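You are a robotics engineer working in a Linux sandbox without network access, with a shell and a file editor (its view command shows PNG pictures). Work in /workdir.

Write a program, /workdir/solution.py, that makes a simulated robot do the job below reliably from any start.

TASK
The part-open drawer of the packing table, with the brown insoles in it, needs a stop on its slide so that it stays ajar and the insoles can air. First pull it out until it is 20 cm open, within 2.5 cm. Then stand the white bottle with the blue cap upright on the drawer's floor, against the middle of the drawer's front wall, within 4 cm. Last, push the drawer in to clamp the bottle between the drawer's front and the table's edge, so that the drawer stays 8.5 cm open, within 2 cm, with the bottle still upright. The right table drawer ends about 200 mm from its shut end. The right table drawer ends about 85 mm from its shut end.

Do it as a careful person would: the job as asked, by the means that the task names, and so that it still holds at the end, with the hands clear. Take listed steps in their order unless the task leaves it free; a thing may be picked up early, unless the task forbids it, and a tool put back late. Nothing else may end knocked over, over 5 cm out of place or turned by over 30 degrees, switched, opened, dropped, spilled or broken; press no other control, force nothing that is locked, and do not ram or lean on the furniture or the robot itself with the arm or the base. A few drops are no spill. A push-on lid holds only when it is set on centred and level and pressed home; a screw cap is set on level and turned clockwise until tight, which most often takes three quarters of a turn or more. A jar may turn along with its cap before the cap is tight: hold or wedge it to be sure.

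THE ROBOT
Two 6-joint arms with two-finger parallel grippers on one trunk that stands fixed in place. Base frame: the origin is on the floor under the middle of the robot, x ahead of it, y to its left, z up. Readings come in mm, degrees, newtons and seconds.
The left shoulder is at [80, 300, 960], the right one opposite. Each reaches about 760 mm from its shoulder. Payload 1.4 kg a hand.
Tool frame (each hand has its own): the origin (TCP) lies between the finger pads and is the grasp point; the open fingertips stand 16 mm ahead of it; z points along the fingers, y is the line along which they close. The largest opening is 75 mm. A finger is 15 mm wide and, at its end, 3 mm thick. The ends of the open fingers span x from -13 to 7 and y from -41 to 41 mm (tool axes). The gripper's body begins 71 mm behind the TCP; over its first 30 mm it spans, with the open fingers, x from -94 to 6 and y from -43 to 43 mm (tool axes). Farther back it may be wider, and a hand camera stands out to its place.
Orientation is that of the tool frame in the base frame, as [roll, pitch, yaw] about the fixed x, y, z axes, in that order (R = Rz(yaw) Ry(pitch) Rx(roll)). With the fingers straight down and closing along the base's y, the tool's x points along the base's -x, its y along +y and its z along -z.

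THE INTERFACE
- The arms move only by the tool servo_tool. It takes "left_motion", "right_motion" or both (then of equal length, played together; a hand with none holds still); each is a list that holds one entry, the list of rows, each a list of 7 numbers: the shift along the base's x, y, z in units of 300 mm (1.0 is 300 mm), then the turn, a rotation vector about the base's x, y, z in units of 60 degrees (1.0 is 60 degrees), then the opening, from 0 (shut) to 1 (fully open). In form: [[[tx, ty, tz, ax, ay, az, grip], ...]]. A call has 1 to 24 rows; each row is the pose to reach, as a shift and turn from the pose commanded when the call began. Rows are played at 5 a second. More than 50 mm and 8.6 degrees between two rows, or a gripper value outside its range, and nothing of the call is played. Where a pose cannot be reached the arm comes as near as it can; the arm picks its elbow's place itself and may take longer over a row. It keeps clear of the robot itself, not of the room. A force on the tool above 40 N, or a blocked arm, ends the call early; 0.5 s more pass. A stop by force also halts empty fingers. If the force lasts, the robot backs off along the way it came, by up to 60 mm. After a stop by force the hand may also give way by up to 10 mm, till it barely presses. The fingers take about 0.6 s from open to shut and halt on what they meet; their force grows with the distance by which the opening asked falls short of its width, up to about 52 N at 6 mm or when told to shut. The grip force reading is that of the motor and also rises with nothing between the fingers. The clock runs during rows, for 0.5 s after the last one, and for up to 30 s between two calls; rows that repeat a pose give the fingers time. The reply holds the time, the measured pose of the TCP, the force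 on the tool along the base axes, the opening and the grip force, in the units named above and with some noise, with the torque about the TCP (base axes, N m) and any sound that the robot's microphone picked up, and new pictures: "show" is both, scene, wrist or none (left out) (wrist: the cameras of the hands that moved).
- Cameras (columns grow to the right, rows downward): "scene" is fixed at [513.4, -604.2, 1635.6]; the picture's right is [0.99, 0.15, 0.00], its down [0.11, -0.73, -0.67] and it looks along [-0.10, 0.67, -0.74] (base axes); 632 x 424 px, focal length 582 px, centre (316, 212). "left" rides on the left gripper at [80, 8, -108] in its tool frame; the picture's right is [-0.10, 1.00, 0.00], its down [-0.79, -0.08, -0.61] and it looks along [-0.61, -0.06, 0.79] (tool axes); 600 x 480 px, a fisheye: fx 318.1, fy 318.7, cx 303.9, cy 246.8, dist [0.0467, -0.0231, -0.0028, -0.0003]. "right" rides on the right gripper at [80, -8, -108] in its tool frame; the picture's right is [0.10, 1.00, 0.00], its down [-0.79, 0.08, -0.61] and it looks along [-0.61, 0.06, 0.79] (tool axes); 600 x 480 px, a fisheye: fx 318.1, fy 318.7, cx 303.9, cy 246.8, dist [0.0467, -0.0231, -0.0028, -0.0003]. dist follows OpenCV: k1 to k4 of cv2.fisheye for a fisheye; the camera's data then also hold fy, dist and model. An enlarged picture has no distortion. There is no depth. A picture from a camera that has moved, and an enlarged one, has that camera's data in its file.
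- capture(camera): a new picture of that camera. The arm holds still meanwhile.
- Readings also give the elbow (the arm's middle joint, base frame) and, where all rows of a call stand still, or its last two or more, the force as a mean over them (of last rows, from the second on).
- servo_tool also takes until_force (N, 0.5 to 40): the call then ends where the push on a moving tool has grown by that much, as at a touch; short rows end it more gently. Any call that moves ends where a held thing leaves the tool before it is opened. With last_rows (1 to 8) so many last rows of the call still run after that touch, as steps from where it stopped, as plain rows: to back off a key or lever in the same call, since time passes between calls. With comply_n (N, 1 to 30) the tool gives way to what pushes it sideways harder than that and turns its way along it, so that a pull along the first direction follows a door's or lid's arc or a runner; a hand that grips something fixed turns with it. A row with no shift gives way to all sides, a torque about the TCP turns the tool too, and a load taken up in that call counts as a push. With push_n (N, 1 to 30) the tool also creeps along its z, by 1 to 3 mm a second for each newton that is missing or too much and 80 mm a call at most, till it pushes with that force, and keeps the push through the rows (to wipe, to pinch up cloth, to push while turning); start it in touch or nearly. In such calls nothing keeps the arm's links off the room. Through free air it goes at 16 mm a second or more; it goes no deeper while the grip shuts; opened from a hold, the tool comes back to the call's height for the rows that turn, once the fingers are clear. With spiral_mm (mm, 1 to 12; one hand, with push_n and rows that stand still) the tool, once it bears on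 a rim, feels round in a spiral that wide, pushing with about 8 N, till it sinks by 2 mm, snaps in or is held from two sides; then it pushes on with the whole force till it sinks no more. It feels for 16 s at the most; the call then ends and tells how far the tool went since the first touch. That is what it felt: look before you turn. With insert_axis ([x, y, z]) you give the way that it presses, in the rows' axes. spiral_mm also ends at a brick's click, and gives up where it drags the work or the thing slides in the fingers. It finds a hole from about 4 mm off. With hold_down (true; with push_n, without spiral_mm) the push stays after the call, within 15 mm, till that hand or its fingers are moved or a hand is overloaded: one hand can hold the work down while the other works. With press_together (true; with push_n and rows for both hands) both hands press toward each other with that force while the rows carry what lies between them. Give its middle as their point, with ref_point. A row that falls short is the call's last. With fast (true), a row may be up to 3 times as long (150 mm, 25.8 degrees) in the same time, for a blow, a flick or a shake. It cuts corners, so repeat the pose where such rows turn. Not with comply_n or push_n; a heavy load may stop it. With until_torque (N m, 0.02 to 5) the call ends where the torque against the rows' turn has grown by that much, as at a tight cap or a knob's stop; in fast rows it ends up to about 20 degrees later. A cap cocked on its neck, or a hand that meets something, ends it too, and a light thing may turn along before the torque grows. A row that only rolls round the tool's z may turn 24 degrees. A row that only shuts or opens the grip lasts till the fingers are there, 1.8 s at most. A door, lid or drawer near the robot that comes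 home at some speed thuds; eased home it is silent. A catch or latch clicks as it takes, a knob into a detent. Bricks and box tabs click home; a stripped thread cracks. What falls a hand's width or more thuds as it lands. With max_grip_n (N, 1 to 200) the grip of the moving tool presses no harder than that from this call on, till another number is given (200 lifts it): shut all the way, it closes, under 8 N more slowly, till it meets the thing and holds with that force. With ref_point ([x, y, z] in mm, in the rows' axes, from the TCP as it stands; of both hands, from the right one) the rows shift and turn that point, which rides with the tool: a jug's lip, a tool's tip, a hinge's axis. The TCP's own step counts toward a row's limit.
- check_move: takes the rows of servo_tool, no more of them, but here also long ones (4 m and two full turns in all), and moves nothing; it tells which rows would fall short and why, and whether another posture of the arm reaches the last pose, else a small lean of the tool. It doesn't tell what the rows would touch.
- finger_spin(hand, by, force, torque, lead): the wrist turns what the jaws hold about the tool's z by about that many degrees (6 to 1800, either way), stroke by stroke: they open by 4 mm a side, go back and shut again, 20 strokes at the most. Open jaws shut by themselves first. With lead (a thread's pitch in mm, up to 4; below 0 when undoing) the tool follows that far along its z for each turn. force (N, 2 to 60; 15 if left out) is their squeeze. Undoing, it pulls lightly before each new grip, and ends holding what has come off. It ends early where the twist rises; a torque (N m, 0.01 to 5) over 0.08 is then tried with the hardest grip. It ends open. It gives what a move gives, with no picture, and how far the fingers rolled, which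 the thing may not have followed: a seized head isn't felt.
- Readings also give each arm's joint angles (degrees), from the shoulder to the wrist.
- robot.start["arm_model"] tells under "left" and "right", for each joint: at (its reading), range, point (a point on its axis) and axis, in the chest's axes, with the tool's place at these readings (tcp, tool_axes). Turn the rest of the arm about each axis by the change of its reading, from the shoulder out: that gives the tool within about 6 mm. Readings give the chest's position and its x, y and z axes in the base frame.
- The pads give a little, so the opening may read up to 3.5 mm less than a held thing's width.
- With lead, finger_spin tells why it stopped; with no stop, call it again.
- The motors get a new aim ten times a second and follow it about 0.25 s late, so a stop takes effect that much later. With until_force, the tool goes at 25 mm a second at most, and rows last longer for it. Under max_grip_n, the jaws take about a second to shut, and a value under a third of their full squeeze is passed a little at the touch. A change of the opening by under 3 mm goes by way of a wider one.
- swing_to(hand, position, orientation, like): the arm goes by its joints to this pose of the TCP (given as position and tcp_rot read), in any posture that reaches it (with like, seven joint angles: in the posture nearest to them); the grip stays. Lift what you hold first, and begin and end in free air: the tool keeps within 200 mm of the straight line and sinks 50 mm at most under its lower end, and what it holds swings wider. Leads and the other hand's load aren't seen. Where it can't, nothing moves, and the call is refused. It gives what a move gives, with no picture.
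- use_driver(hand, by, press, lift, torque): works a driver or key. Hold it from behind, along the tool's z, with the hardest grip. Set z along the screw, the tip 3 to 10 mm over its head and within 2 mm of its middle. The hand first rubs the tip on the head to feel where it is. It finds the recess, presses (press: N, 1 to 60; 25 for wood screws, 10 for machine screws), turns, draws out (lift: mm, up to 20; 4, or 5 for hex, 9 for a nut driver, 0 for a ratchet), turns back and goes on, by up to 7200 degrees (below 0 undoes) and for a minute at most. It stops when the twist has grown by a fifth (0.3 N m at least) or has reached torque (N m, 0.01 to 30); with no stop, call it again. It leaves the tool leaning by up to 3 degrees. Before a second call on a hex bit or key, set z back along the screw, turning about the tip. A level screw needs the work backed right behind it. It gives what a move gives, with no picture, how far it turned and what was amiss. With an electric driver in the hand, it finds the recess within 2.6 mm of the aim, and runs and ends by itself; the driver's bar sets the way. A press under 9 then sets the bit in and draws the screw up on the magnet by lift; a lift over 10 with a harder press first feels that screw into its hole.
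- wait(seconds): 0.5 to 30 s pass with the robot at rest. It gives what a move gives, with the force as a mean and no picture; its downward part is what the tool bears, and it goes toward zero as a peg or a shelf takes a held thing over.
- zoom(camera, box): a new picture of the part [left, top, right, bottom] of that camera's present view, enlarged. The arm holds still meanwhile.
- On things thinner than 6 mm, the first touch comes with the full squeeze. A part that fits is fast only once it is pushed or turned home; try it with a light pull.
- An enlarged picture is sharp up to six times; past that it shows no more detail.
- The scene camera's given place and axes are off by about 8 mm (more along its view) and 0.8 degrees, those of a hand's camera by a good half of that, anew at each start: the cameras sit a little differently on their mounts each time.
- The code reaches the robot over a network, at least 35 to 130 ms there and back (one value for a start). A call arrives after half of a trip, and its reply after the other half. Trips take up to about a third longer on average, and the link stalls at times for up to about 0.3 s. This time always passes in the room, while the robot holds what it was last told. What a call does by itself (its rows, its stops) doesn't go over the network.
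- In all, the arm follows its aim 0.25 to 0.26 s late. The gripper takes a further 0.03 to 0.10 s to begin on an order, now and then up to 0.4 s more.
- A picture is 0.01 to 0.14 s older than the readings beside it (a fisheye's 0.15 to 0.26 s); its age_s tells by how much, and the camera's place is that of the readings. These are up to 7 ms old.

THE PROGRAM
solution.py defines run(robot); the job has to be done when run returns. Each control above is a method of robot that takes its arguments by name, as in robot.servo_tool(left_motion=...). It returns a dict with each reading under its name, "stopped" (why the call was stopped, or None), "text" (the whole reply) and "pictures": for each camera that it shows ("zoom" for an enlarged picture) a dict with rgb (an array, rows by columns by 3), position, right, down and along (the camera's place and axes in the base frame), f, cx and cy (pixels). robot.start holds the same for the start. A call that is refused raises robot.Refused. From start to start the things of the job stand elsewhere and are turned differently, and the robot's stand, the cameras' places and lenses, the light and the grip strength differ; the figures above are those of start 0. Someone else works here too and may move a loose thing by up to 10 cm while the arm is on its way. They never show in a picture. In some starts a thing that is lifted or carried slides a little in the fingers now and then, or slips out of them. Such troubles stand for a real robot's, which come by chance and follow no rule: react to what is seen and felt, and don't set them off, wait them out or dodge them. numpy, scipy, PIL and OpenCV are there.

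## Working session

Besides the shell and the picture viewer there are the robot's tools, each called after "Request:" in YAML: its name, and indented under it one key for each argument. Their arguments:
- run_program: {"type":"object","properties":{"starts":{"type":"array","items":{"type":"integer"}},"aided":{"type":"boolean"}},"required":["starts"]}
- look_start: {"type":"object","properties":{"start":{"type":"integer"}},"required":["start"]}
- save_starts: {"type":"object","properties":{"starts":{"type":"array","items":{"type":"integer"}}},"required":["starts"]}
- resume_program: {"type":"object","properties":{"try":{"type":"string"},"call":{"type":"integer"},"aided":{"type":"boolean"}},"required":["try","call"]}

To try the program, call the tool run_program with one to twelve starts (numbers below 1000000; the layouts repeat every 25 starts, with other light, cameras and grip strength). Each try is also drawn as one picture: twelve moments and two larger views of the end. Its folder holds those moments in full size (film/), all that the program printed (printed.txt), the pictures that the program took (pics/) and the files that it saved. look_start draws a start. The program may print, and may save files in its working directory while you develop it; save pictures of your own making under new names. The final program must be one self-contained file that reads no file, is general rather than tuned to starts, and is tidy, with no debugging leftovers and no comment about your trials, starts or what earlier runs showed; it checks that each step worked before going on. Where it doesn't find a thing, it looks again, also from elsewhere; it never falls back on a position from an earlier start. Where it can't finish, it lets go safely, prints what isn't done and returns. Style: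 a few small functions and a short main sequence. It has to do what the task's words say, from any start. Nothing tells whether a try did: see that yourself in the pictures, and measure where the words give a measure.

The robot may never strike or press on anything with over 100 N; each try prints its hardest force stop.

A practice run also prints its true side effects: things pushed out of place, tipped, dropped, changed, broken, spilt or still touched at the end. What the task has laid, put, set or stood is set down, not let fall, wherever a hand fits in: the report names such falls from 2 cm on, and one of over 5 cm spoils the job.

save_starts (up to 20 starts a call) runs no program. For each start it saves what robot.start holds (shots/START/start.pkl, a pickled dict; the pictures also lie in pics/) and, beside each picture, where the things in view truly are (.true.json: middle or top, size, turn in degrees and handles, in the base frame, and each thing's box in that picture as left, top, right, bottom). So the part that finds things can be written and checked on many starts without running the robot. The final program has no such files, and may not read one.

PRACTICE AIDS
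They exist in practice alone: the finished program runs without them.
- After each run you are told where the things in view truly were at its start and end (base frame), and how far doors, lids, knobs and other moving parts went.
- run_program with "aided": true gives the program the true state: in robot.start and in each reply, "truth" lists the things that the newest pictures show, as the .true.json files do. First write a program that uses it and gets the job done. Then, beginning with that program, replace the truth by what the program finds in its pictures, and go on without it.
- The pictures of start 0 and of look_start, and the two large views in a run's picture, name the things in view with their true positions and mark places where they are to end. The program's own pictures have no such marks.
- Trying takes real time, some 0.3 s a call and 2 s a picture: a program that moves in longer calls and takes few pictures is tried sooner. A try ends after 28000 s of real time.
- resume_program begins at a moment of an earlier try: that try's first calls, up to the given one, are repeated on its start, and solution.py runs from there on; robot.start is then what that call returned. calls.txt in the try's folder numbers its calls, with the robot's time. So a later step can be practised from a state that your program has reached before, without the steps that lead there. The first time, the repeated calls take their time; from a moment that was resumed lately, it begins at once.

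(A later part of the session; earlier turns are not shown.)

Request:
run_program:
  starts: [44313,45414,46515,47616,48717,49818,50919,52020,53121,54222,55323,56424]

```text
start 44313: the program ran to its end; ended at 174 s after 107 calls; force stops 0; side effects: none; picture: runs/043_start44313/film.png
truly, at the start (base frame, mm): right table drawer middle [659.0, 30.0, 732.0], slid to 140.0 (shut 0.0, open 340.0); sole wash bottle middle [708.0, -46.0, 919.0], turned 161.0 degrees; right insole middle [695.0, 149.0, 709.0], turned -92.0 degrees; right insole middle [701.0, 151.0, 706.0], turned -89.0 degrees; lid middle [708.0, -46.0, 993.0], turned 161.0 degrees; emergency stop button middle [729.0, -572.0, 929.0], slid to 0.0 (shut 0.0, open 8.0)
truly, at the end (base frame, mm): right table drawer middle [714.0, 30.0, 732.0], slid to 84.4 (shut 0.0, open 340.0); sole wash bottle middle [620.0, 35.0, 783.0], turned 144.0 degrees; lid middle [620.0, 35.0, 858.0], turned 144.0 degrees; right insole middle [750.0, 149.0, 709.0], turned -92.0 degrees; emergency stop button middle [729.0, -572.0, 929.0], slid to 0.0 (shut 0.0, open 8.0); right insole middle [757.0, 151.0, 706.0], turned -89.0 degrees
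truly, parts that move: right table drawer slides from 0 (shut) to 340 (open) mm: 140 at the start, 84.4 to 201.5 on the way, 84.4 at the end; emergency stop button slides from 0 (shut) to 8 (open) mm: 0 at the start, 0 to 0 on the way, 0 at the end; detector power button slides from 0 (shut) to 3 (open) mm: -0 at the start, -0 to -0 on the way, -0 at the end; small right shoe strap turns from 0 (shut) to 47 (open) degrees: 22 at the start, 22 to 22 on the way, 22 at the end; small right shoe strap middle turns from 0 (shut) to 43 (open) degrees: 17.9 at the start, 17.9 to 17.9 on the way, 17.9 at the end; small right shoe strap root turns from 0 (shut) to 33 (open) degrees: 8 at the start, 8 to 8 on the way, 8 at the end

start 45414: the program ran to its end; ended at 125 s after 73 calls; force stops 0; side effects: none; picture: runs/043_start45414/film.png
truly, at the start (base frame, mm): right table drawer middle [609.0, 80.0, 732.0], slid to 140.0 (shut 0.0, open 340.0); sole wash bottle middle [660.0, 27.0, 919.0], turned 153.0 degrees; inside of the right drawer top [683.0, 80.0, 704.0], turned -90.0 degrees; right insole middle [645.0, 199.0, 709.0], turned -92.0 degrees; right insole middle [651.0, 201.0, 706.0], turned -89.0 degrees; emergency stop button middle [679.0, -522.0, 929.0], slid to 0.0 (shut 0.0, open 8.0); lid middle [660.0, 27.0, 993.0], turned 153.0 degrees; red stop button middle [679.0, -588.0, 912.0], slid to -0.0 (shut 0.0, open 4.0); green start button middle [679.0, -636.0, 912.0], slid to -0.0 (shut 0.0, open 4.0)
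truly, at the end (base frame, mm): right table drawer middle [664.0, 80.0, 732.0], slid to 84.6 (shut 0.0, open 340.0); sole wash bottle middle [570.0, 78.0, 783.0], turned 149.0 degrees; inside of the right drawer top [738.0, 80.0, 704.0], turned -90.0 degrees; lid middle [569.0, 78.0, 858.0], turned 149.0 degrees; emergency stop button middle [679.0, -522.0, 929.0], slid to 0.0 (shut 0.0, open 8.0); right insole middle [700.0, 199.0, 709.0], turned -92.0 degrees; right insole middle [707.0, 201.0, 706.0], turned -89.0 degrees; red stop button middle [679.0, -588.0, 912.0], slid to -0.0 (shut 0.0, open 4.0); green start button middle [679.0, -636.0, 912.0], slid to -0.0 (shut 0.0, open 4.0)
truly, parts that move: right table drawer slides from 0 (shut) to 340 (open) mm: 140 at the start, 84.6 to 200.8 on the way, 84.6 at the end; emergency stop button slides from 0 (shut) to 8 (open) mm: 0 at the start, 0 to 0 on the way, 0 at the end; red stop button slides from 0 (shut) to 4 (open) mm: -0 at the start, -0 to -0 on the way, -0 at the end; green start button slides from 0 (shut) to 4 (open) mm: -0 at the start, -0 to -0 on the way, -0 at the end; detector power button slides from 0 (shut) to 3 (open) mm: -0 at the start, -0 to -0 on the way, -0 at the end; small right shoe strap turns from 0 (shut) to 47 (open) degrees: 22 at the start, 22 to 22 on the way, 22 at the end; small right shoe tongue turns from 0 (shut) to -55 (open) degrees: -50 at the start, -50 to -50 on the way, -50 at the end; small right shoe strap middle turns from 0 (shut) to 43 (open) degrees: 17.9 at the start, 17.9 to 17.9 on the way, 17.9 at the end

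start 46515: the program ran to its end; ended at 121 s after 76 calls; force stops 0; side effects: none; picture: runs/043_start46515/film.png
truly, at the start (base frame, mm): right table drawer middle [559.0, 30.0, 732.0], slid to 140.0 (shut 0.0, open 340.0); sole wash bottle middle [616.0, -17.0, 919.0], turned 18.0 degrees; inside of the right drawer top [633.0, 30.0, 704.0], turned -90.0 degrees; right insole middle [595.0, 149.0, 709.0], turned -92.0 degrees; right insole middle [601.0, 151.0, 706.0], turned -89.0 degrees; emergency stop button middle [629.0, -572.0, 929.0], slid to 0.0 (shut 0.0, open 8.0); lid middle [616.0, -17.0, 993.0], turned 18.0 degrees; red stop button middle [629.0, -638.0, 912.0], slid to -0.0 (shut 0.0, open 4.0); left insole middle [702.0, -79.0, 706.0], turned -90.0 degrees; left insole middle [708.0, 39.0, 706.0], turned -90.0 degrees; green start button middle [629.0, -686.0, 912.0], slid to -0.0 (shut 0.0, open 4.0)
truly, at the end (base frame, mm): right table drawer middle [614.0, 30.0, 732.0], slid to 84.7 (shut 0.0, open 340.0); sole wash bottle middle [520.0, 40.0, 783.0], turned 33.0 degrees; lid middle [520.0, 40.0, 858.0], turned 33.0 degrees; right insole middle [650.0, 149.0, 709.0], turned -92.0 degrees; right insole middle [657.0, 151.0, 706.0], turned -89.0 degrees; emergency stop button middle [629.0, -572.0, 929.0], slid to 0.0 (shut 0.0, open 8.0); red stop button middle [629.0, -638.0, 912.0], slid to -0.0 (shut 0.0, open 4.0); green start button middle [629.0, -686.0, 912.0], slid to -0.0 (shut 0.0, open 4.0)
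truly, parts that move: right table drawer slides from 0 (shut) to 340 (open) mm: 140 at the start, 84.7 to 197.2 on the way, 84.7 at the end; emergency stop button slides from 0 (shut) to 8 (open) mm: 0 at the start, 0 to 0 on the way, 0 at the end; red stop button slides from 0 (shut) to 4 (open) mm: -0 at the start, -0 to -0 on the way, -0 at the end; green start button slides from 0 (shut) to 4 (open) mm: -0 at the start, -0 to -0 on the way, -0 at the end; detector power button slides from 0 (shut) to 3 (open) mm: -0 at the start, -0 to -0 on the way, -0 at the end; small right shoe strap turns from 0 (shut) to 47 (open) degrees: 22 at the start, 22 to 22 on the way, 22 at the end; small right shoe strap middle turns from 0 (shut) to 43 (open) degrees: 17.9 at the start, 17.9 to 17.9 on the way, 17.9 at the end; small right shoe strap root turns from 0 (shut) to 33 (open) degrees: 8 at the start, 8 to 8 on the way, 8 at the end

start 47616: the program ran to its end; ended at 127 s after 79 calls; force stops 0; side effects: none; picture: runs/043_start47616/film.png
truly, at the start (base frame, mm): right table drawer middle [659.0, 30.0, 732.0], slid to 140.0 (shut 0.0, open 340.0); sole wash bottle middle [708.0, -18.0, 919.0], turned -66.0 degrees; right insole middle [695.0, 149.0, 709.0], turned -92.0 degrees; right insole middle [701.0, 151.0, 706.0], turned -89.0 degrees; emergency stop button middle [729.0, -572.0, 929.0], slid to 0.0 (shut 0.0, open 8.0); lid middle [708.0, -18.0, 993.0], turned -66.0 degrees
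truly, at the end (base frame, mm): right table drawer middle [714.0, 30.0, 732.0], slid to 84.5 (shut 0.0, open 340.0); sole wash bottle middle [620.0, 19.0, 783.0], turned -84.0 degrees; inside of the right drawer top [789.0, 30.0, 704.0], turned -90.0 degrees; lid middle [620.0, 19.0, 858.0], turned -84.0 degrees; right insole middle [750.0, 149.0, 709.0], turned -92.0 degrees; emergency stop button middle [729.0, -572.0, 929.0], slid to 0.0 (shut 0.0, open 8.0); right insole middle [757.0, 151.0, 706.0], turned -89.0 degrees
truly, parts that move: right table drawer slides from 0 (shut) to 340 (open) mm: 140 at the start, 84.4 to 201.1 on the way, 84.5 at the end; emergency stop button slides from 0 (shut) to 8 (open) mm: 0 at the start, 0 to 0 on the way, 0 at the end; detector power button slides from 0 (shut) to 3 (open) mm: -0 at the start, -0 to -0 on the way, -0 at the end; small right shoe strap turns from 0 (shut) to 47 (open) degrees: 22 at the start, 22 to 22 on the way, 22 at the end; small right shoe strap middle turns from 0 (shut) to 43 (open) degrees: 17.9 at the start, 17.9 to 17.9 on the way, 17.9 at the end; small right shoe strap root turns from 0 (shut) to 33 (open) degrees: 8 at the start, 8 to 8 on the way, 8 at the end

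start 48717: the program ran to its end; ended at 122 s after 77 calls; force stops 0; side effects: none; picture: runs/043_start48717/film.png
truly, at the start (base frame, mm): right table drawer middle [609.0, -20.0, 732.0], slid to 140.0 (shut 0.0, open 340.0); sole wash bottle middle [660.0, -42.0, 919.0], turned 112.0 degrees; inside of the right drawer top [683.0, -20.0, 704.0], turned -90.0 degrees; right insole middle [645.0, 99.0, 709.0], turned -92.0 degrees; right insole middle [651.0, 101.0, 706.0], turned -89.0 degrees; lid middle [660.0, -42.0, 993.0], turned 112.0 degrees; emergency stop button middle [679.0, -622.0, 929.0], slid to 0.0 (shut 0.0, open 8.0); left insole middle [752.0, -129.0, 706.0], turned -90.0 degrees
truly, at the end (base frame, mm): right table drawer middle [664.0, -20.0, 732.0], slid to 84.7 (shut 0.0, open 340.0); sole wash bottle middle [570.0, -19.0, 783.0], turned 122.0 degrees; inside of the right drawer top [738.0, -20.0, 704.0], turned -90.0 degrees; lid middle [570.0, -19.0, 858.0], turned 122.0 degrees; right insole middle [700.0, 99.0, 709.0], turned -92.0 degrees; right insole middle [707.0, 101.0, 706.0], turned -89.0 degrees; emergency stop button middle [679.0, -622.0, 929.0], slid to 0.0 (shut 0.0, open 8.0)
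truly, parts that move: right table drawer slides from 0 (shut) to 340 (open) mm: 140 at the start, 84.7 to 196.3 on the way, 84.7 at the end; emergency stop button slides from 0 (shut) to 8 (open) mm: 0 at the start, 0 to 0 on the way, 0 at the end; detector power button slides from 0 (shut) to 3 (open) mm: -0 at the start, -0 to -0 on the way, -0 at the end; small right shoe tongue turns from 0 (shut) to -55 (open) degrees: -50 at the start, -50 to -50 on the way, -50 at the end

start 49818: the program ran to its end; ended at 133 s after 81 calls; force stops 0; side effects: none; picture: runs/043_start49818/film.png
truly, at the start (base frame, mm): right table drawer middle [609.0, 30.0, 732.0], slid to 140.0 (shut 0.0, open 340.0); sole wash bottle middle [658.0, -17.0, 919.0], turned -24.0 degrees; inside of the right drawer top [683.0, 30.0, 704.0], turned -90.0 degrees; right insole middle [645.0, 149.0, 709.0], turned -92.0 degrees; right insole middle [651.0, 151.0, 706.0], turned -89.0 degrees; emergency stop button middle [679.0, -572.0, 929.0], slid to 0.0 (shut 0.0, open 8.0); lid middle [658.0, -17.0, 993.0], turned -24.0 degrees; red stop button middle [679.0, -638.0, 912.0], slid to -0.0 (shut 0.0, open 4.0)
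truly, at the end (base frame, mm): right table drawer middle [666.0, 30.0, 732.0], slid to 82.9 (shut 0.0, open 340.0); sole wash bottle middle [571.0, 38.0, 783.0], turned -15.0 degrees; lid middle [571.0, 38.0, 858.0], turned -15.0 degrees; right insole middle [702.0, 149.0, 709.0], turned -92.0 degrees; emergency stop button middle [679.0, -572.0, 929.0], slid to 0.0 (shut 0.0, open 8.0); right insole middle [708.0, 151.0, 706.0], turned -89.0 degrees; red stop button middle [679.0, -638.0, 912.0], slid to -0.0 (shut 0.0, open 4.0)
truly, parts that move: right table drawer slides from 0 (shut) to 340 (open) mm: 140 at the start, 82.9 to 200.6 on the way, 82.9 at the end; emergency stop button slides from 0 (shut) to 8 (open) mm: 0 at the start, 0 to 0 on the way, 0 at the end; red stop button slides from 0 (shut) to 4 (open) mm: -0 at the start, -0 to -0 on the way, -0 at the end; detector power button slides from 0 (shut) to 3 (open) mm: -0 at the start, -0 to -0 on the way, -0 at the end; small right shoe strap turns from 0 (shut) to 47 (open) degrees: 22 at the start, 22 to 22 on the way, 22 at the end

start 50919: the program ran to its end; ended at 133 s after 83 calls; force stops 0; side effects: none; picture: runs/043_start50919/film.png
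truly, at the start (base frame, mm): right table drawer middle [609.0, 30.0, 732.0], slid to 140.0 (shut 0.0, open 340.0); sole wash bottle middle [654.0, -4.0, 919.0], turned -83.0 degrees; right insole middle [645.0, 149.0, 709.0], turned -92.0 degrees; right insole middle [651.0, 151.0, 706.0], turned -89.0 degrees; emergency stop button middle [679.0, -572.0, 929.0], slid to 0.0 (shut 0.0, open 8.0); lid middle [654.0, -4.0, 993.0], turned -83.0 degrees; red stop button middle [679.0, -638.0, 912.0], slid to -0.0 (shut 0.0, open 4.0)
truly, at the end (base frame, mm): right table drawer middle [666.0, 30.0, 732.0], slid to 82.8 (shut 0.0, open 340.0); sole wash bottle middle [571.0, 30.0, 783.0], turned -75.0 degrees; lid middle [571.0, 30.0, 858.0], turned -75.0 degrees; right insole middle [702.0, 149.0, 709.0], turned -92.0 degrees; right insole middle [709.0, 151.0, 706.0], turned -89.0 degrees; emergency stop button middle [679.0, -572.0, 929.0], slid to 0.0 (shut 0.0, open 8.0); red stop button middle [679.0, -638.0, 912.0], slid to -0.0 (shut 0.0, open 4.0)
truly, parts that move: right table drawer slides from 0 (shut) to 340 (open) mm: 140 at the start, 82.8 to 199.7 on the way, 82.8 at the end; emergency stop button slides from 0 (shut) to 8 (open) mm: 0 at the start, 0 to 0 on the way, 0 at the end; red stop button slides from 0 (shut) to 4 (open) mm: -0 at the start, -0 to -0 on the way, -0 at the end; detector power button slides from 0 (shut) to 3 (open) mm: -0 at the start, -0 to -0 on the way, -0 at the end; small right shoe strap turns from 0 (shut) to 47 (open) degrees: 22 at the start, 22 to 22 on the way, 22 at the end; small right shoe tongue turns from 0 (shut) to -55 (open) degrees: -50 at the start, -50 to -50 on the way, -50 at the end; small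 right shoe strap middle turns from 0 (shut) to 43 (open) degrees: 17.9 at the start, 17.9 to 17.9 on the way, 17.9 at the end; small right shoe strap root turns from 0 (shut) to 33 (open) degrees: 8 at the start, 8 to 8 on the way, 8 at the end

start 52020: the program ran to its end; ended at 121 s after 74 calls; force stops 0; side effects: none; picture: runs/043_start52020/film.png
truly, at the start (base frame, mm): right table drawer middle [609.0, 30.0, 732.0], slid to 140.0 (shut 0.0, open 340.0); sole wash bottle middle [648.0, -11.0, 919.0], turned 81.0 degrees; inside of the right drawer top [683.0, 30.0, 704.0], turned -90.0 degrees; right insole middle [645.0, 149.0, 709.0], turned -92.0 degrees; right insole middle [651.0, 151.0, 706.0], turned -89.0 degrees; emergency stop button middle [679.0, -572.0, 929.0], slid to 0.0 (shut 0.0, open 8.0); lid middle [648.0, -11.0, 993.0], turned 81.0 degrees; red stop button middle [679.0, -638.0, 912.0], slid to -0.0 (shut 0.0, open 4.0)
truly, at the end (base frame, mm): right table drawer middle [664.0, 30.0, 732.0], slid to 84.6 (shut 0.0, open 340.0); sole wash bottle middle [570.0, 32.0, 783.0], turned 95.0 degrees; lid middle [570.0, 32.0, 858.0], turned 95.0 degrees; right insole middle [700.0, 149.0, 709.0], turned -92.0 degrees; right insole middle [707.0, 151.0, 706.0], turned -89.0 degrees; emergency stop button middle [679.0, -572.0, 929.0], slid to 0.0 (shut 0.0, open 8.0); red stop button middle [679.0, -638.0, 912.0], slid to -0.0 (shut 0.0, open 4.0)
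truly, parts that move: right table drawer slides from 0 (shut) to 340 (open) mm: 140 at the start, 84.5 to 197.2 on the way, 84.6 at the end; emergency stop button slides from 0 (shut) to 8 (open) mm: 0 at the start, 0 to 0 on the way, 0 at the end; red stop button slides from 0 (shut) to 4 (open) mm: -0 at the start, -0 to -0 on the way, -0 at the end; detector power button slides from 0 (shut) to 3 (open) mm: -0 at the start, -0 to -0 on the way, -0 at the end; small right shoe strap turns from 0 (shut) to 47 (open) degrees: 22 at the start, 22 to 22 on the way, 22 at the end

start 53121: the program ran to its end; ended at 154 s after 94 calls; force stops 0; side effects: none; picture: runs/043_start53121/film.png
truly, at the start (base frame, mm): right table drawer middle [609.0, -20.0, 732.0], slid to 140.0 (shut 0.0, open 340.0); sole wash bottle middle [656.0, -88.0, 919.0], turned 98.0 degrees; lid middle [656.0, -88.0, 993.0], turned 98.0 degrees; right insole middle [645.0, 99.0, 709.0], turned -92.0 degrees; right insole middle [651.0, 101.0, 706.0], turned -89.0 degrees; emergency stop button middle [679.0, -622.0, 929.0], slid to 0.0 (shut 0.0, open 8.0); left insole middle [752.0, -129.0, 706.0], turned -90.0 degrees
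truly, at the end (base frame, mm): right table drawer middle [665.0, -20.0, 732.0], slid to 84.2 (shut 0.0, open 340.0); sole wash bottle middle [570.0, -22.0, 783.0], turned 38.0 degrees; lid middle [570.0, -22.0, 858.0], turned 38.0 degrees; right insole middle [701.0, 99.0, 709.0], turned -92.0 degrees; right insole middle [707.0, 101.0, 706.0], turned -89.0 degrees; emergency stop button middle [679.0, -622.0, 929.0], slid to 0.0 (shut 0.0, open 8.0)
truly, parts that move: right table drawer slides from 0 (shut) to 340 (open) mm: 140 at the start, 84.2 to 203.2 on the way, 84.2 at the end; emergency stop button slides from 0 (shut) to 8 (open) mm: 0 at the start, 0 to 0 on the way, 0 at the end; detector power button slides from 0 (shut) to 3 (open) mm: -0 at the start, -0 to -0 on the way, -0 at the end; small right shoe strap turns from 0 (shut) to 47 (open) degrees: 22 at the start, 22 to 22 on the way, 22 at the end; small right shoe tongue turns from 0 (shut) to -55 (open) degrees: -50 at the start, -50 to -50 on the way, -50 at the end; small right shoe strap middle turns from 0 (shut) to 43 (open) degrees: 17.9 at the start, 17.9 to 17.9 on the way, 17.9 at the end; small right shoe strap root turns from 0 (shut) to 33 (open) degrees: 8 at the start, 8 to 8 on the way, 8 at the end

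start 54222: the program ran to its end; ended at 132 s after 81 calls; force stops 0; side effects: none; picture: runs/043_start54222/film.png
truly, at the start (base frame, mm): right table drawer middle [609.0, -20.0, 732.0], slid to 140.0 (shut 0.0, open 340.0); sole wash bottle middle [667.0, -52.0, 919.0], turned 109.0 degrees; inside of the right drawer top [683.0, -20.0, 704.0], turned -90.0 degrees; right insole middle [645.0, 99.0, 709.0], turned -92.0 degrees; right insole middle [651.0, 101.0, 706.0], turned -89.0 degrees; lid middle [667.0, -52.0, 993.0], turned 109.0 degrees; emergency stop button middle [679.0, -622.0, 929.0], slid to 0.0 (shut 0.0, open 8.0); left insole middle [752.0, -129.0, 706.0], turned -90.0 degrees
truly, at the end (base frame, mm): right table drawer middle [664.0, -20.0, 732.0], slid to 84.7 (shut 0.0, open 340.0); sole wash bottle middle [570.0, -12.0, 783.0], turned 119.0 degrees; inside of the right drawer top [738.0, -20.0, 704.0], turned -90.0 degrees; lid middle [569.0, -12.0, 858.0], turned 119.0 degrees; right insole middle [700.0, 99.0, 709.0], turned -92.0 degrees; right insole middle [707.0, 101.0, 706.0], turned -89.0 degrees; emergency stop button middle [679.0, -622.0, 929.0], slid to 0.0 (shut 0.0, open 8.0)
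truly, parts that move: right table drawer slides from 0 (shut) to 340 (open) mm: 140 at the start, 84.6 to 202.1 on the way, 84.7 at the end; emergency stop button slides from 0 (shut) to 8 (open) mm: 0 at the start, 0 to 0 on the way, 0 at the end; detector power button slides from 0 (shut) to 3 (open) mm: -0 at the start, -0 to -0 on the way, -0 at the end; small right shoe strap turns from 0 (shut) to 47 (open) degrees: 22 at the start, 22 to 22 on the way, 22 at the end; small right shoe strap middle turns from 0 (shut) to 43 (open) degrees: 17.9 at the start, 17.9 to 17.9 on the way, 17.9 at the end

start 55323: the program ran to its end; ended at 129 s after 79 calls; force stops 0; side effects: none; picture: runs/043_start55323/film.png
truly, at the start (base frame, mm): right table drawer middle [659.0, 80.0, 732.0], slid to 140.0 (shut 0.0, open 340.0); sole wash bottle middle [699.0, 29.0, 919.0], turned 78.0 degrees; inside of the right drawer top [733.0, 80.0, 704.0], turned -90.0 degrees; right insole middle [695.0, 199.0, 709.0], turned -92.0 degrees; right insole middle [701.0, 201.0, 706.0], turned -89.0 degrees; emergency stop button middle [729.0, -522.0, 929.0], slid to 0.0 (shut 0.0, open 8.0); lid middle [699.0, 29.0, 993.0], turned 78.0 degrees; red stop button middle [729.0, -588.0, 912.0], slid to -0.0 (shut 0.0, open 4.0)
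truly, at the end (base frame, mm): right table drawer middle [714.0, 80.0, 732.0], slid to 84.7 (shut 0.0, open 340.0); sole wash bottle middle [620.0, 81.0, 783.0], turned 89.0 degrees; inside of the right drawer top [788.0, 80.0, 704.0], turned -90.0 degrees; lid middle [620.0, 81.0, 858.0], turned 89.0 degrees; emergency stop button middle [729.0, -522.0, 929.0], slid to 0.0 (shut 0.0, open 8.0); right insole middle [750.0, 199.0, 709.0], turned -92.0 degrees; right insole middle [757.0, 201.0, 706.0], turned -89.0 degrees; red stop button middle [729.0, -588.0, 912.0], slid to -0.0 (shut 0.0, open 4.0)
truly, parts that move: right table drawer slides from 0 (shut) to 340 (open) mm: 140 at the start, 84.6 to 199.1 on the way, 84.7 at the end; emergency stop button slides from 0 (shut) to 8 (open) mm: 0 at the start, 0 to 0 on the way, 0 at the end; red stop button slides from 0 (shut) to 4 (open) mm: -0 at the start, -0 to -0 on the way, -0 at the end; detector power button slides from 0 (shut) to 3 (open) mm: -0 at the start, -0 to -0 on the way, -0 at the end; small right shoe strap turns from 0 (shut) to 47 (open) degrees: 22 at the start, 22 to 22 on the way, 22 at the end; small right shoe tongue turns from 0 (shut) to -55 (open) degrees: -50 at the start, -50 to -50 on the way, -50 at the end; small right shoe strap middle turns from 0 (shut) to 43 (open) degrees: 17.9 at the start, 17.9 to 17.9 on the way, 17.9 at the end; small right shoe strap root turns from 0 (shut) to 33 (open) degrees: 8 at the start, 8 to 8 on the way, 8 at the end

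start 56424: the program ran to its end; ended at 134 s after 81 calls; force stops 0; side effects: none; picture: runs/043_start56424/film.png
truly, at the start (base frame, mm): right table drawer middle [609.0, 30.0, 732.0], slid to 140.0 (shut 0.0, open 340.0); sole wash bottle middle [648.0, -42.0, 919.0], turned -20.0 degrees; inside of the right drawer top [683.0, 30.0, 704.0], turned -90.0 degrees; right insole middle [645.0, 149.0, 709.0], turned -92.0 degrees; right insole middle [651.0, 151.0, 706.0], turned -89.0 degrees; lid middle [648.0, -42.0, 993.0], turned -20.0 degrees; emergency stop button middle [679.0, -572.0, 929.0], slid to 0.0 (shut 0.0, open 8.0); red stop button middle [679.0, -638.0, 912.0], slid to -0.0 (shut 0.0, open 4.0)
truly, at the end (base frame, mm): right table drawer middle [664.0, 30.0, 732.0], slid to 84.5 (shut 0.0, open 340.0); sole wash bottle middle [570.0, 34.0, 783.0], turned -6.0 degrees; lid middle [570.0, 34.0, 858.0], turned -6.0 degrees; right insole middle [700.0, 149.0, 709.0], turned -92.0 degrees; right insole middle [707.0, 151.0, 706.0], turned -89.0 degrees; emergency stop button middle [679.0, -572.0, 929.0], slid to 0.0 (shut 0.0, open 8.0); red stop button middle [679.0, -638.0, 912.0], slid to -0.0 (shut 0.0, open 4.0)
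truly, parts that move: right table drawer slides from 0 (shut) to 340 (open) mm: 140 at the start, 84.5 to 199.1 on the way, 84.5 at the end; emergency stop button slides from 0 (shut) to 8 (open) mm: 0 at the start, 0 to 0 on the way, 0 at the end; red stop button slides from 0 (shut) to 4 (open) mm: -0 at the start, -0 to -0 on the way, -0 at the end; detector power button slides from 0 (shut) to 3 (open) mm: -0 at the start, -0 to -0 on the way, -0 at the end; small right shoe strap turns from 0 (shut) to 47 (open) degrees: 22 at the start, 22 to 22 on the way, 22 at the end
```

View /workdir/runs/043_start44313/film.png

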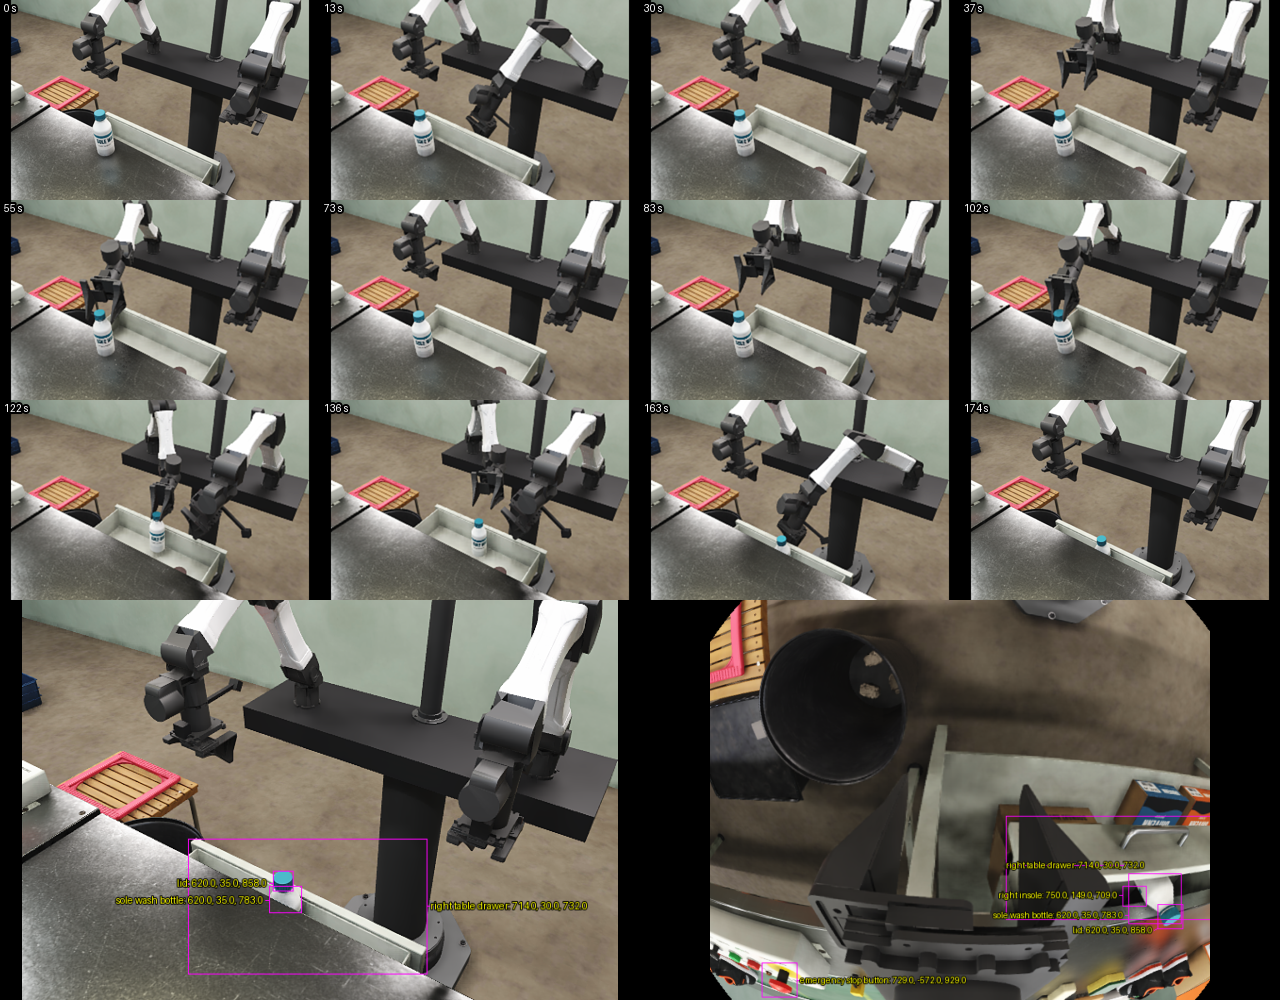

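View /workdir/runs/043_start53121/film.png

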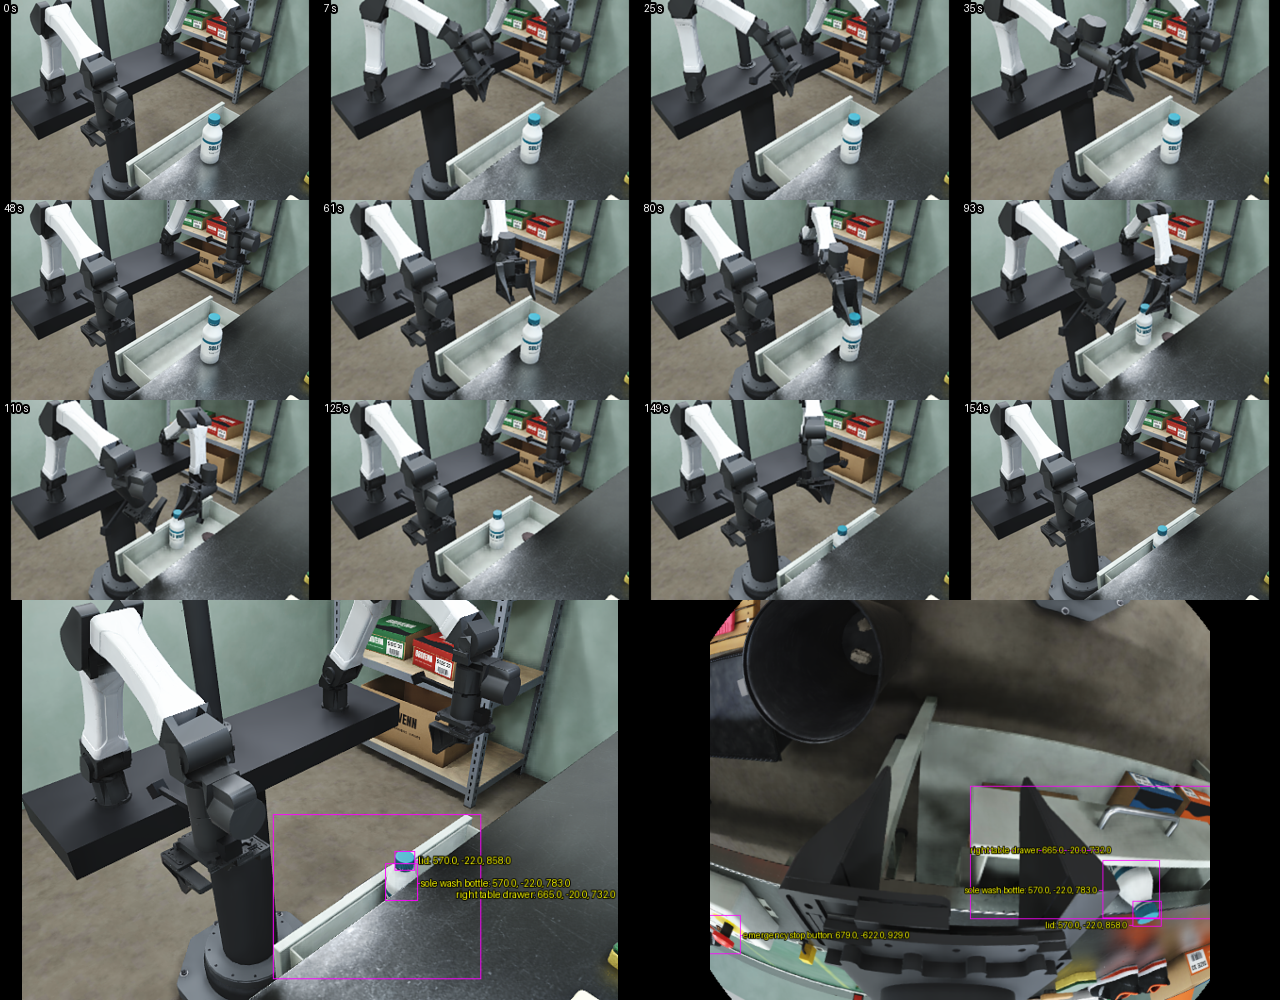

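```bash
cd /workdir && for s in 44313 53121; do echo "== $s"; awk '{printf "%s:%s%s ", $1, $2, ($4=="capture"?"C":"")}' runs/043_start$s/calls.txt; echo; ls runs/043_start$s/pics | grep png | tr '\n' ' '; echo; done; echo; for d in runs/040_* runs/043_*; do echo -n "${d#runs/} scenes=$(ls $d/pics | grep -c 'scene.png') printed=$(wc -c < $d/printed.txt); "; done; echo; cmp solution.py keep/clean4.py && cmp solution.py runs/043_start56424/solution.py && echo final_ok
```

```text
== 44313
1:0.1C 2:2.1C 3:3.2C 4:7.7 5:8.8 6:9.8 7:9.9C 8:13.0 9:14.0 10:15.8 11:17.9 12:19.1 13:20.1 14:21.9 15:23.5 16:24.4 17:24.5C 18:26.5 19:29.9 20:30.9 21:31.0C 22:37.0 23:38.0 24:38.0C 25:44.1 26:45.1 27:46.1 28:46.2C 29:49.0 30:50.0 31:50.1C 32:53.0 33:54.0 34:55.0 35:55.1C 36:57.7 37:58.7 38:59.7 39:60.6 40:62.6 41:63.9 42:65.1 43:67.1 44:68.7 45:71.9 46:72.9 47:72.9C 48:74.8C 49:75.7C 50:76.6C 51:82.8 52:83.8 53:83.9C 54:90.5 55:90.5C 56:93.3 57:93.4C 58:96.3 59:96.4C 60:98.9 61:100.9 62:102.1 63:103.3 64:105.5 65:107.7 66:108.6 67:110.4 68:113.8 69:113.9C 70:117.8 71:118.8 72:118.8C 73:121.7 74:121.8C 75:124.7 76:125.7 77:127.1 78:128.2 79:129.2 80:130.2 81:131.2 82:132.2 83:133.9 84:135.5 85:138.7 86:139.7 87:139.8C 88:145.3 89:146.3 90:149.7 91:150.9 92:151.8 93:151.9C 94:154.9 95:155.9 96:157.7 97:161.0 98:162.2 99:163.2 100:165.4 101:167.0 102:167.9 103:168.0C 104:170.0 105:173.4 106:174.3 107:174.4C 
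000_left.png 000_right.png 000_scene.png 001_scene.png 002_right.png 003_left.png 008_left.png 021_left.png 026_scene.png 030_right.png 035_right.png 039_right.png 044_right.png 059_scene.png 060_right.png 061_left.png 062_scene.png 066_right.png 069_right.png 071_right.png 074_right.png 087_left.png 090_left.png 093_left.png 108_left.png 115_left.png 127_left.png 132_scene.png 
== 53121
1:0.1C 2:2.0C 3:3.0C 4:7.5 5:8.6 6:9.6 7:9.6C 8:12.6 9:13.6 10:15.3 11:17.4 12:18.6 13:19.7 14:21.4 15:23.0 16:23.1C 17:25.0 18:28.4 19:29.3 20:29.4C 21:35.1 22:36.1 23:36.1C 24:43.6 25:44.6 26:44.6C 27:46.3C 28:47.1C 29:48.0C 30:54.2 31:55.2 32:55.2C 33:61.0 34:62.0 35:62.0C 36:64.9 37:65.9 38:65.9C 39:68.8 40:69.8 41:70.7 42:70.8C 43:73.3 44:74.3 45:75.2 46:76.2 47:78.3 48:79.6 49:80.8 50:83.3 51:84.7 52:86.9 53:88.4 54:89.4 55:92.7 56:93.7 57:93.7C 58:97.0 59:98.2 60:98.2C 61:101.0 62:101.0C 63:103.9 64:104.9 65:106.0 66:107.2 67:108.4 68:109.3 69:110.3 70:112.5 71:113.8 72:118.0 73:118.9 74:119.0C 75:124.6 76:125.6 77:128.9 78:130.1 79:131.1 80:131.1C 81:134.1 82:135.1 83:137.0 84:140.4 85:141.5 86:142.5 87:144.7 88:146.2 89:147.2 90:147.2C 91:149.2 92:152.6 93:153.5 94:153.6C 
000_left.png 000_right.png 000_scene.png 001_scene.png 002_right.png 003_left.png 008_right.png 019_right.png 024_scene.png 028_right.png 032_scene.png 033_right.png 034_left.png 035_scene.png 039_left.png 043_left.png 046_left.png 051_left.png 070_right.png 074_right.png 076_right.png 091_right.png 098_left.png 110_left.png 115_scene.png 

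040_start30000 scenes=4 printed=0; 040_start31101 scenes=4 printed=0; 040_start32202 scenes=4 printed=0; 040_start33303 scenes=8 printed=0; 040_start34404 scenes=4 printed=0; 040_start35505 scenes=4 printed=0; 040_start36606 scenes=4 printed=0; 040_start37707 scenes=6 printed=0; 040_start38808 scenes=6 printed=0; 040_start39909 scenes=4 printed=0; 040_start41010 scenes=4 printed=0; 040_start42111 scenes=4 printed=0; 043_start44313 scenes=6 printed=0; 043_start45414 scenes=4 printed=0; 043_start46515 scenes=4 printed=0; 043_start47616 scenes=4 printed=0; 043_start48717 scenes=4 printed=0; 043_start49818 scenes=4 printed=0; 043_start50919 scenes=4 printed=0; 043_start52020 scenes=4 printed=0; 043_start53121 scenes=6 printed=0; 043_start54222 scenes=4 printed=0; 043_start55323 scenes=4 printed=0; 043_start56424 scenes=4 printed=0; 
final_ok
```

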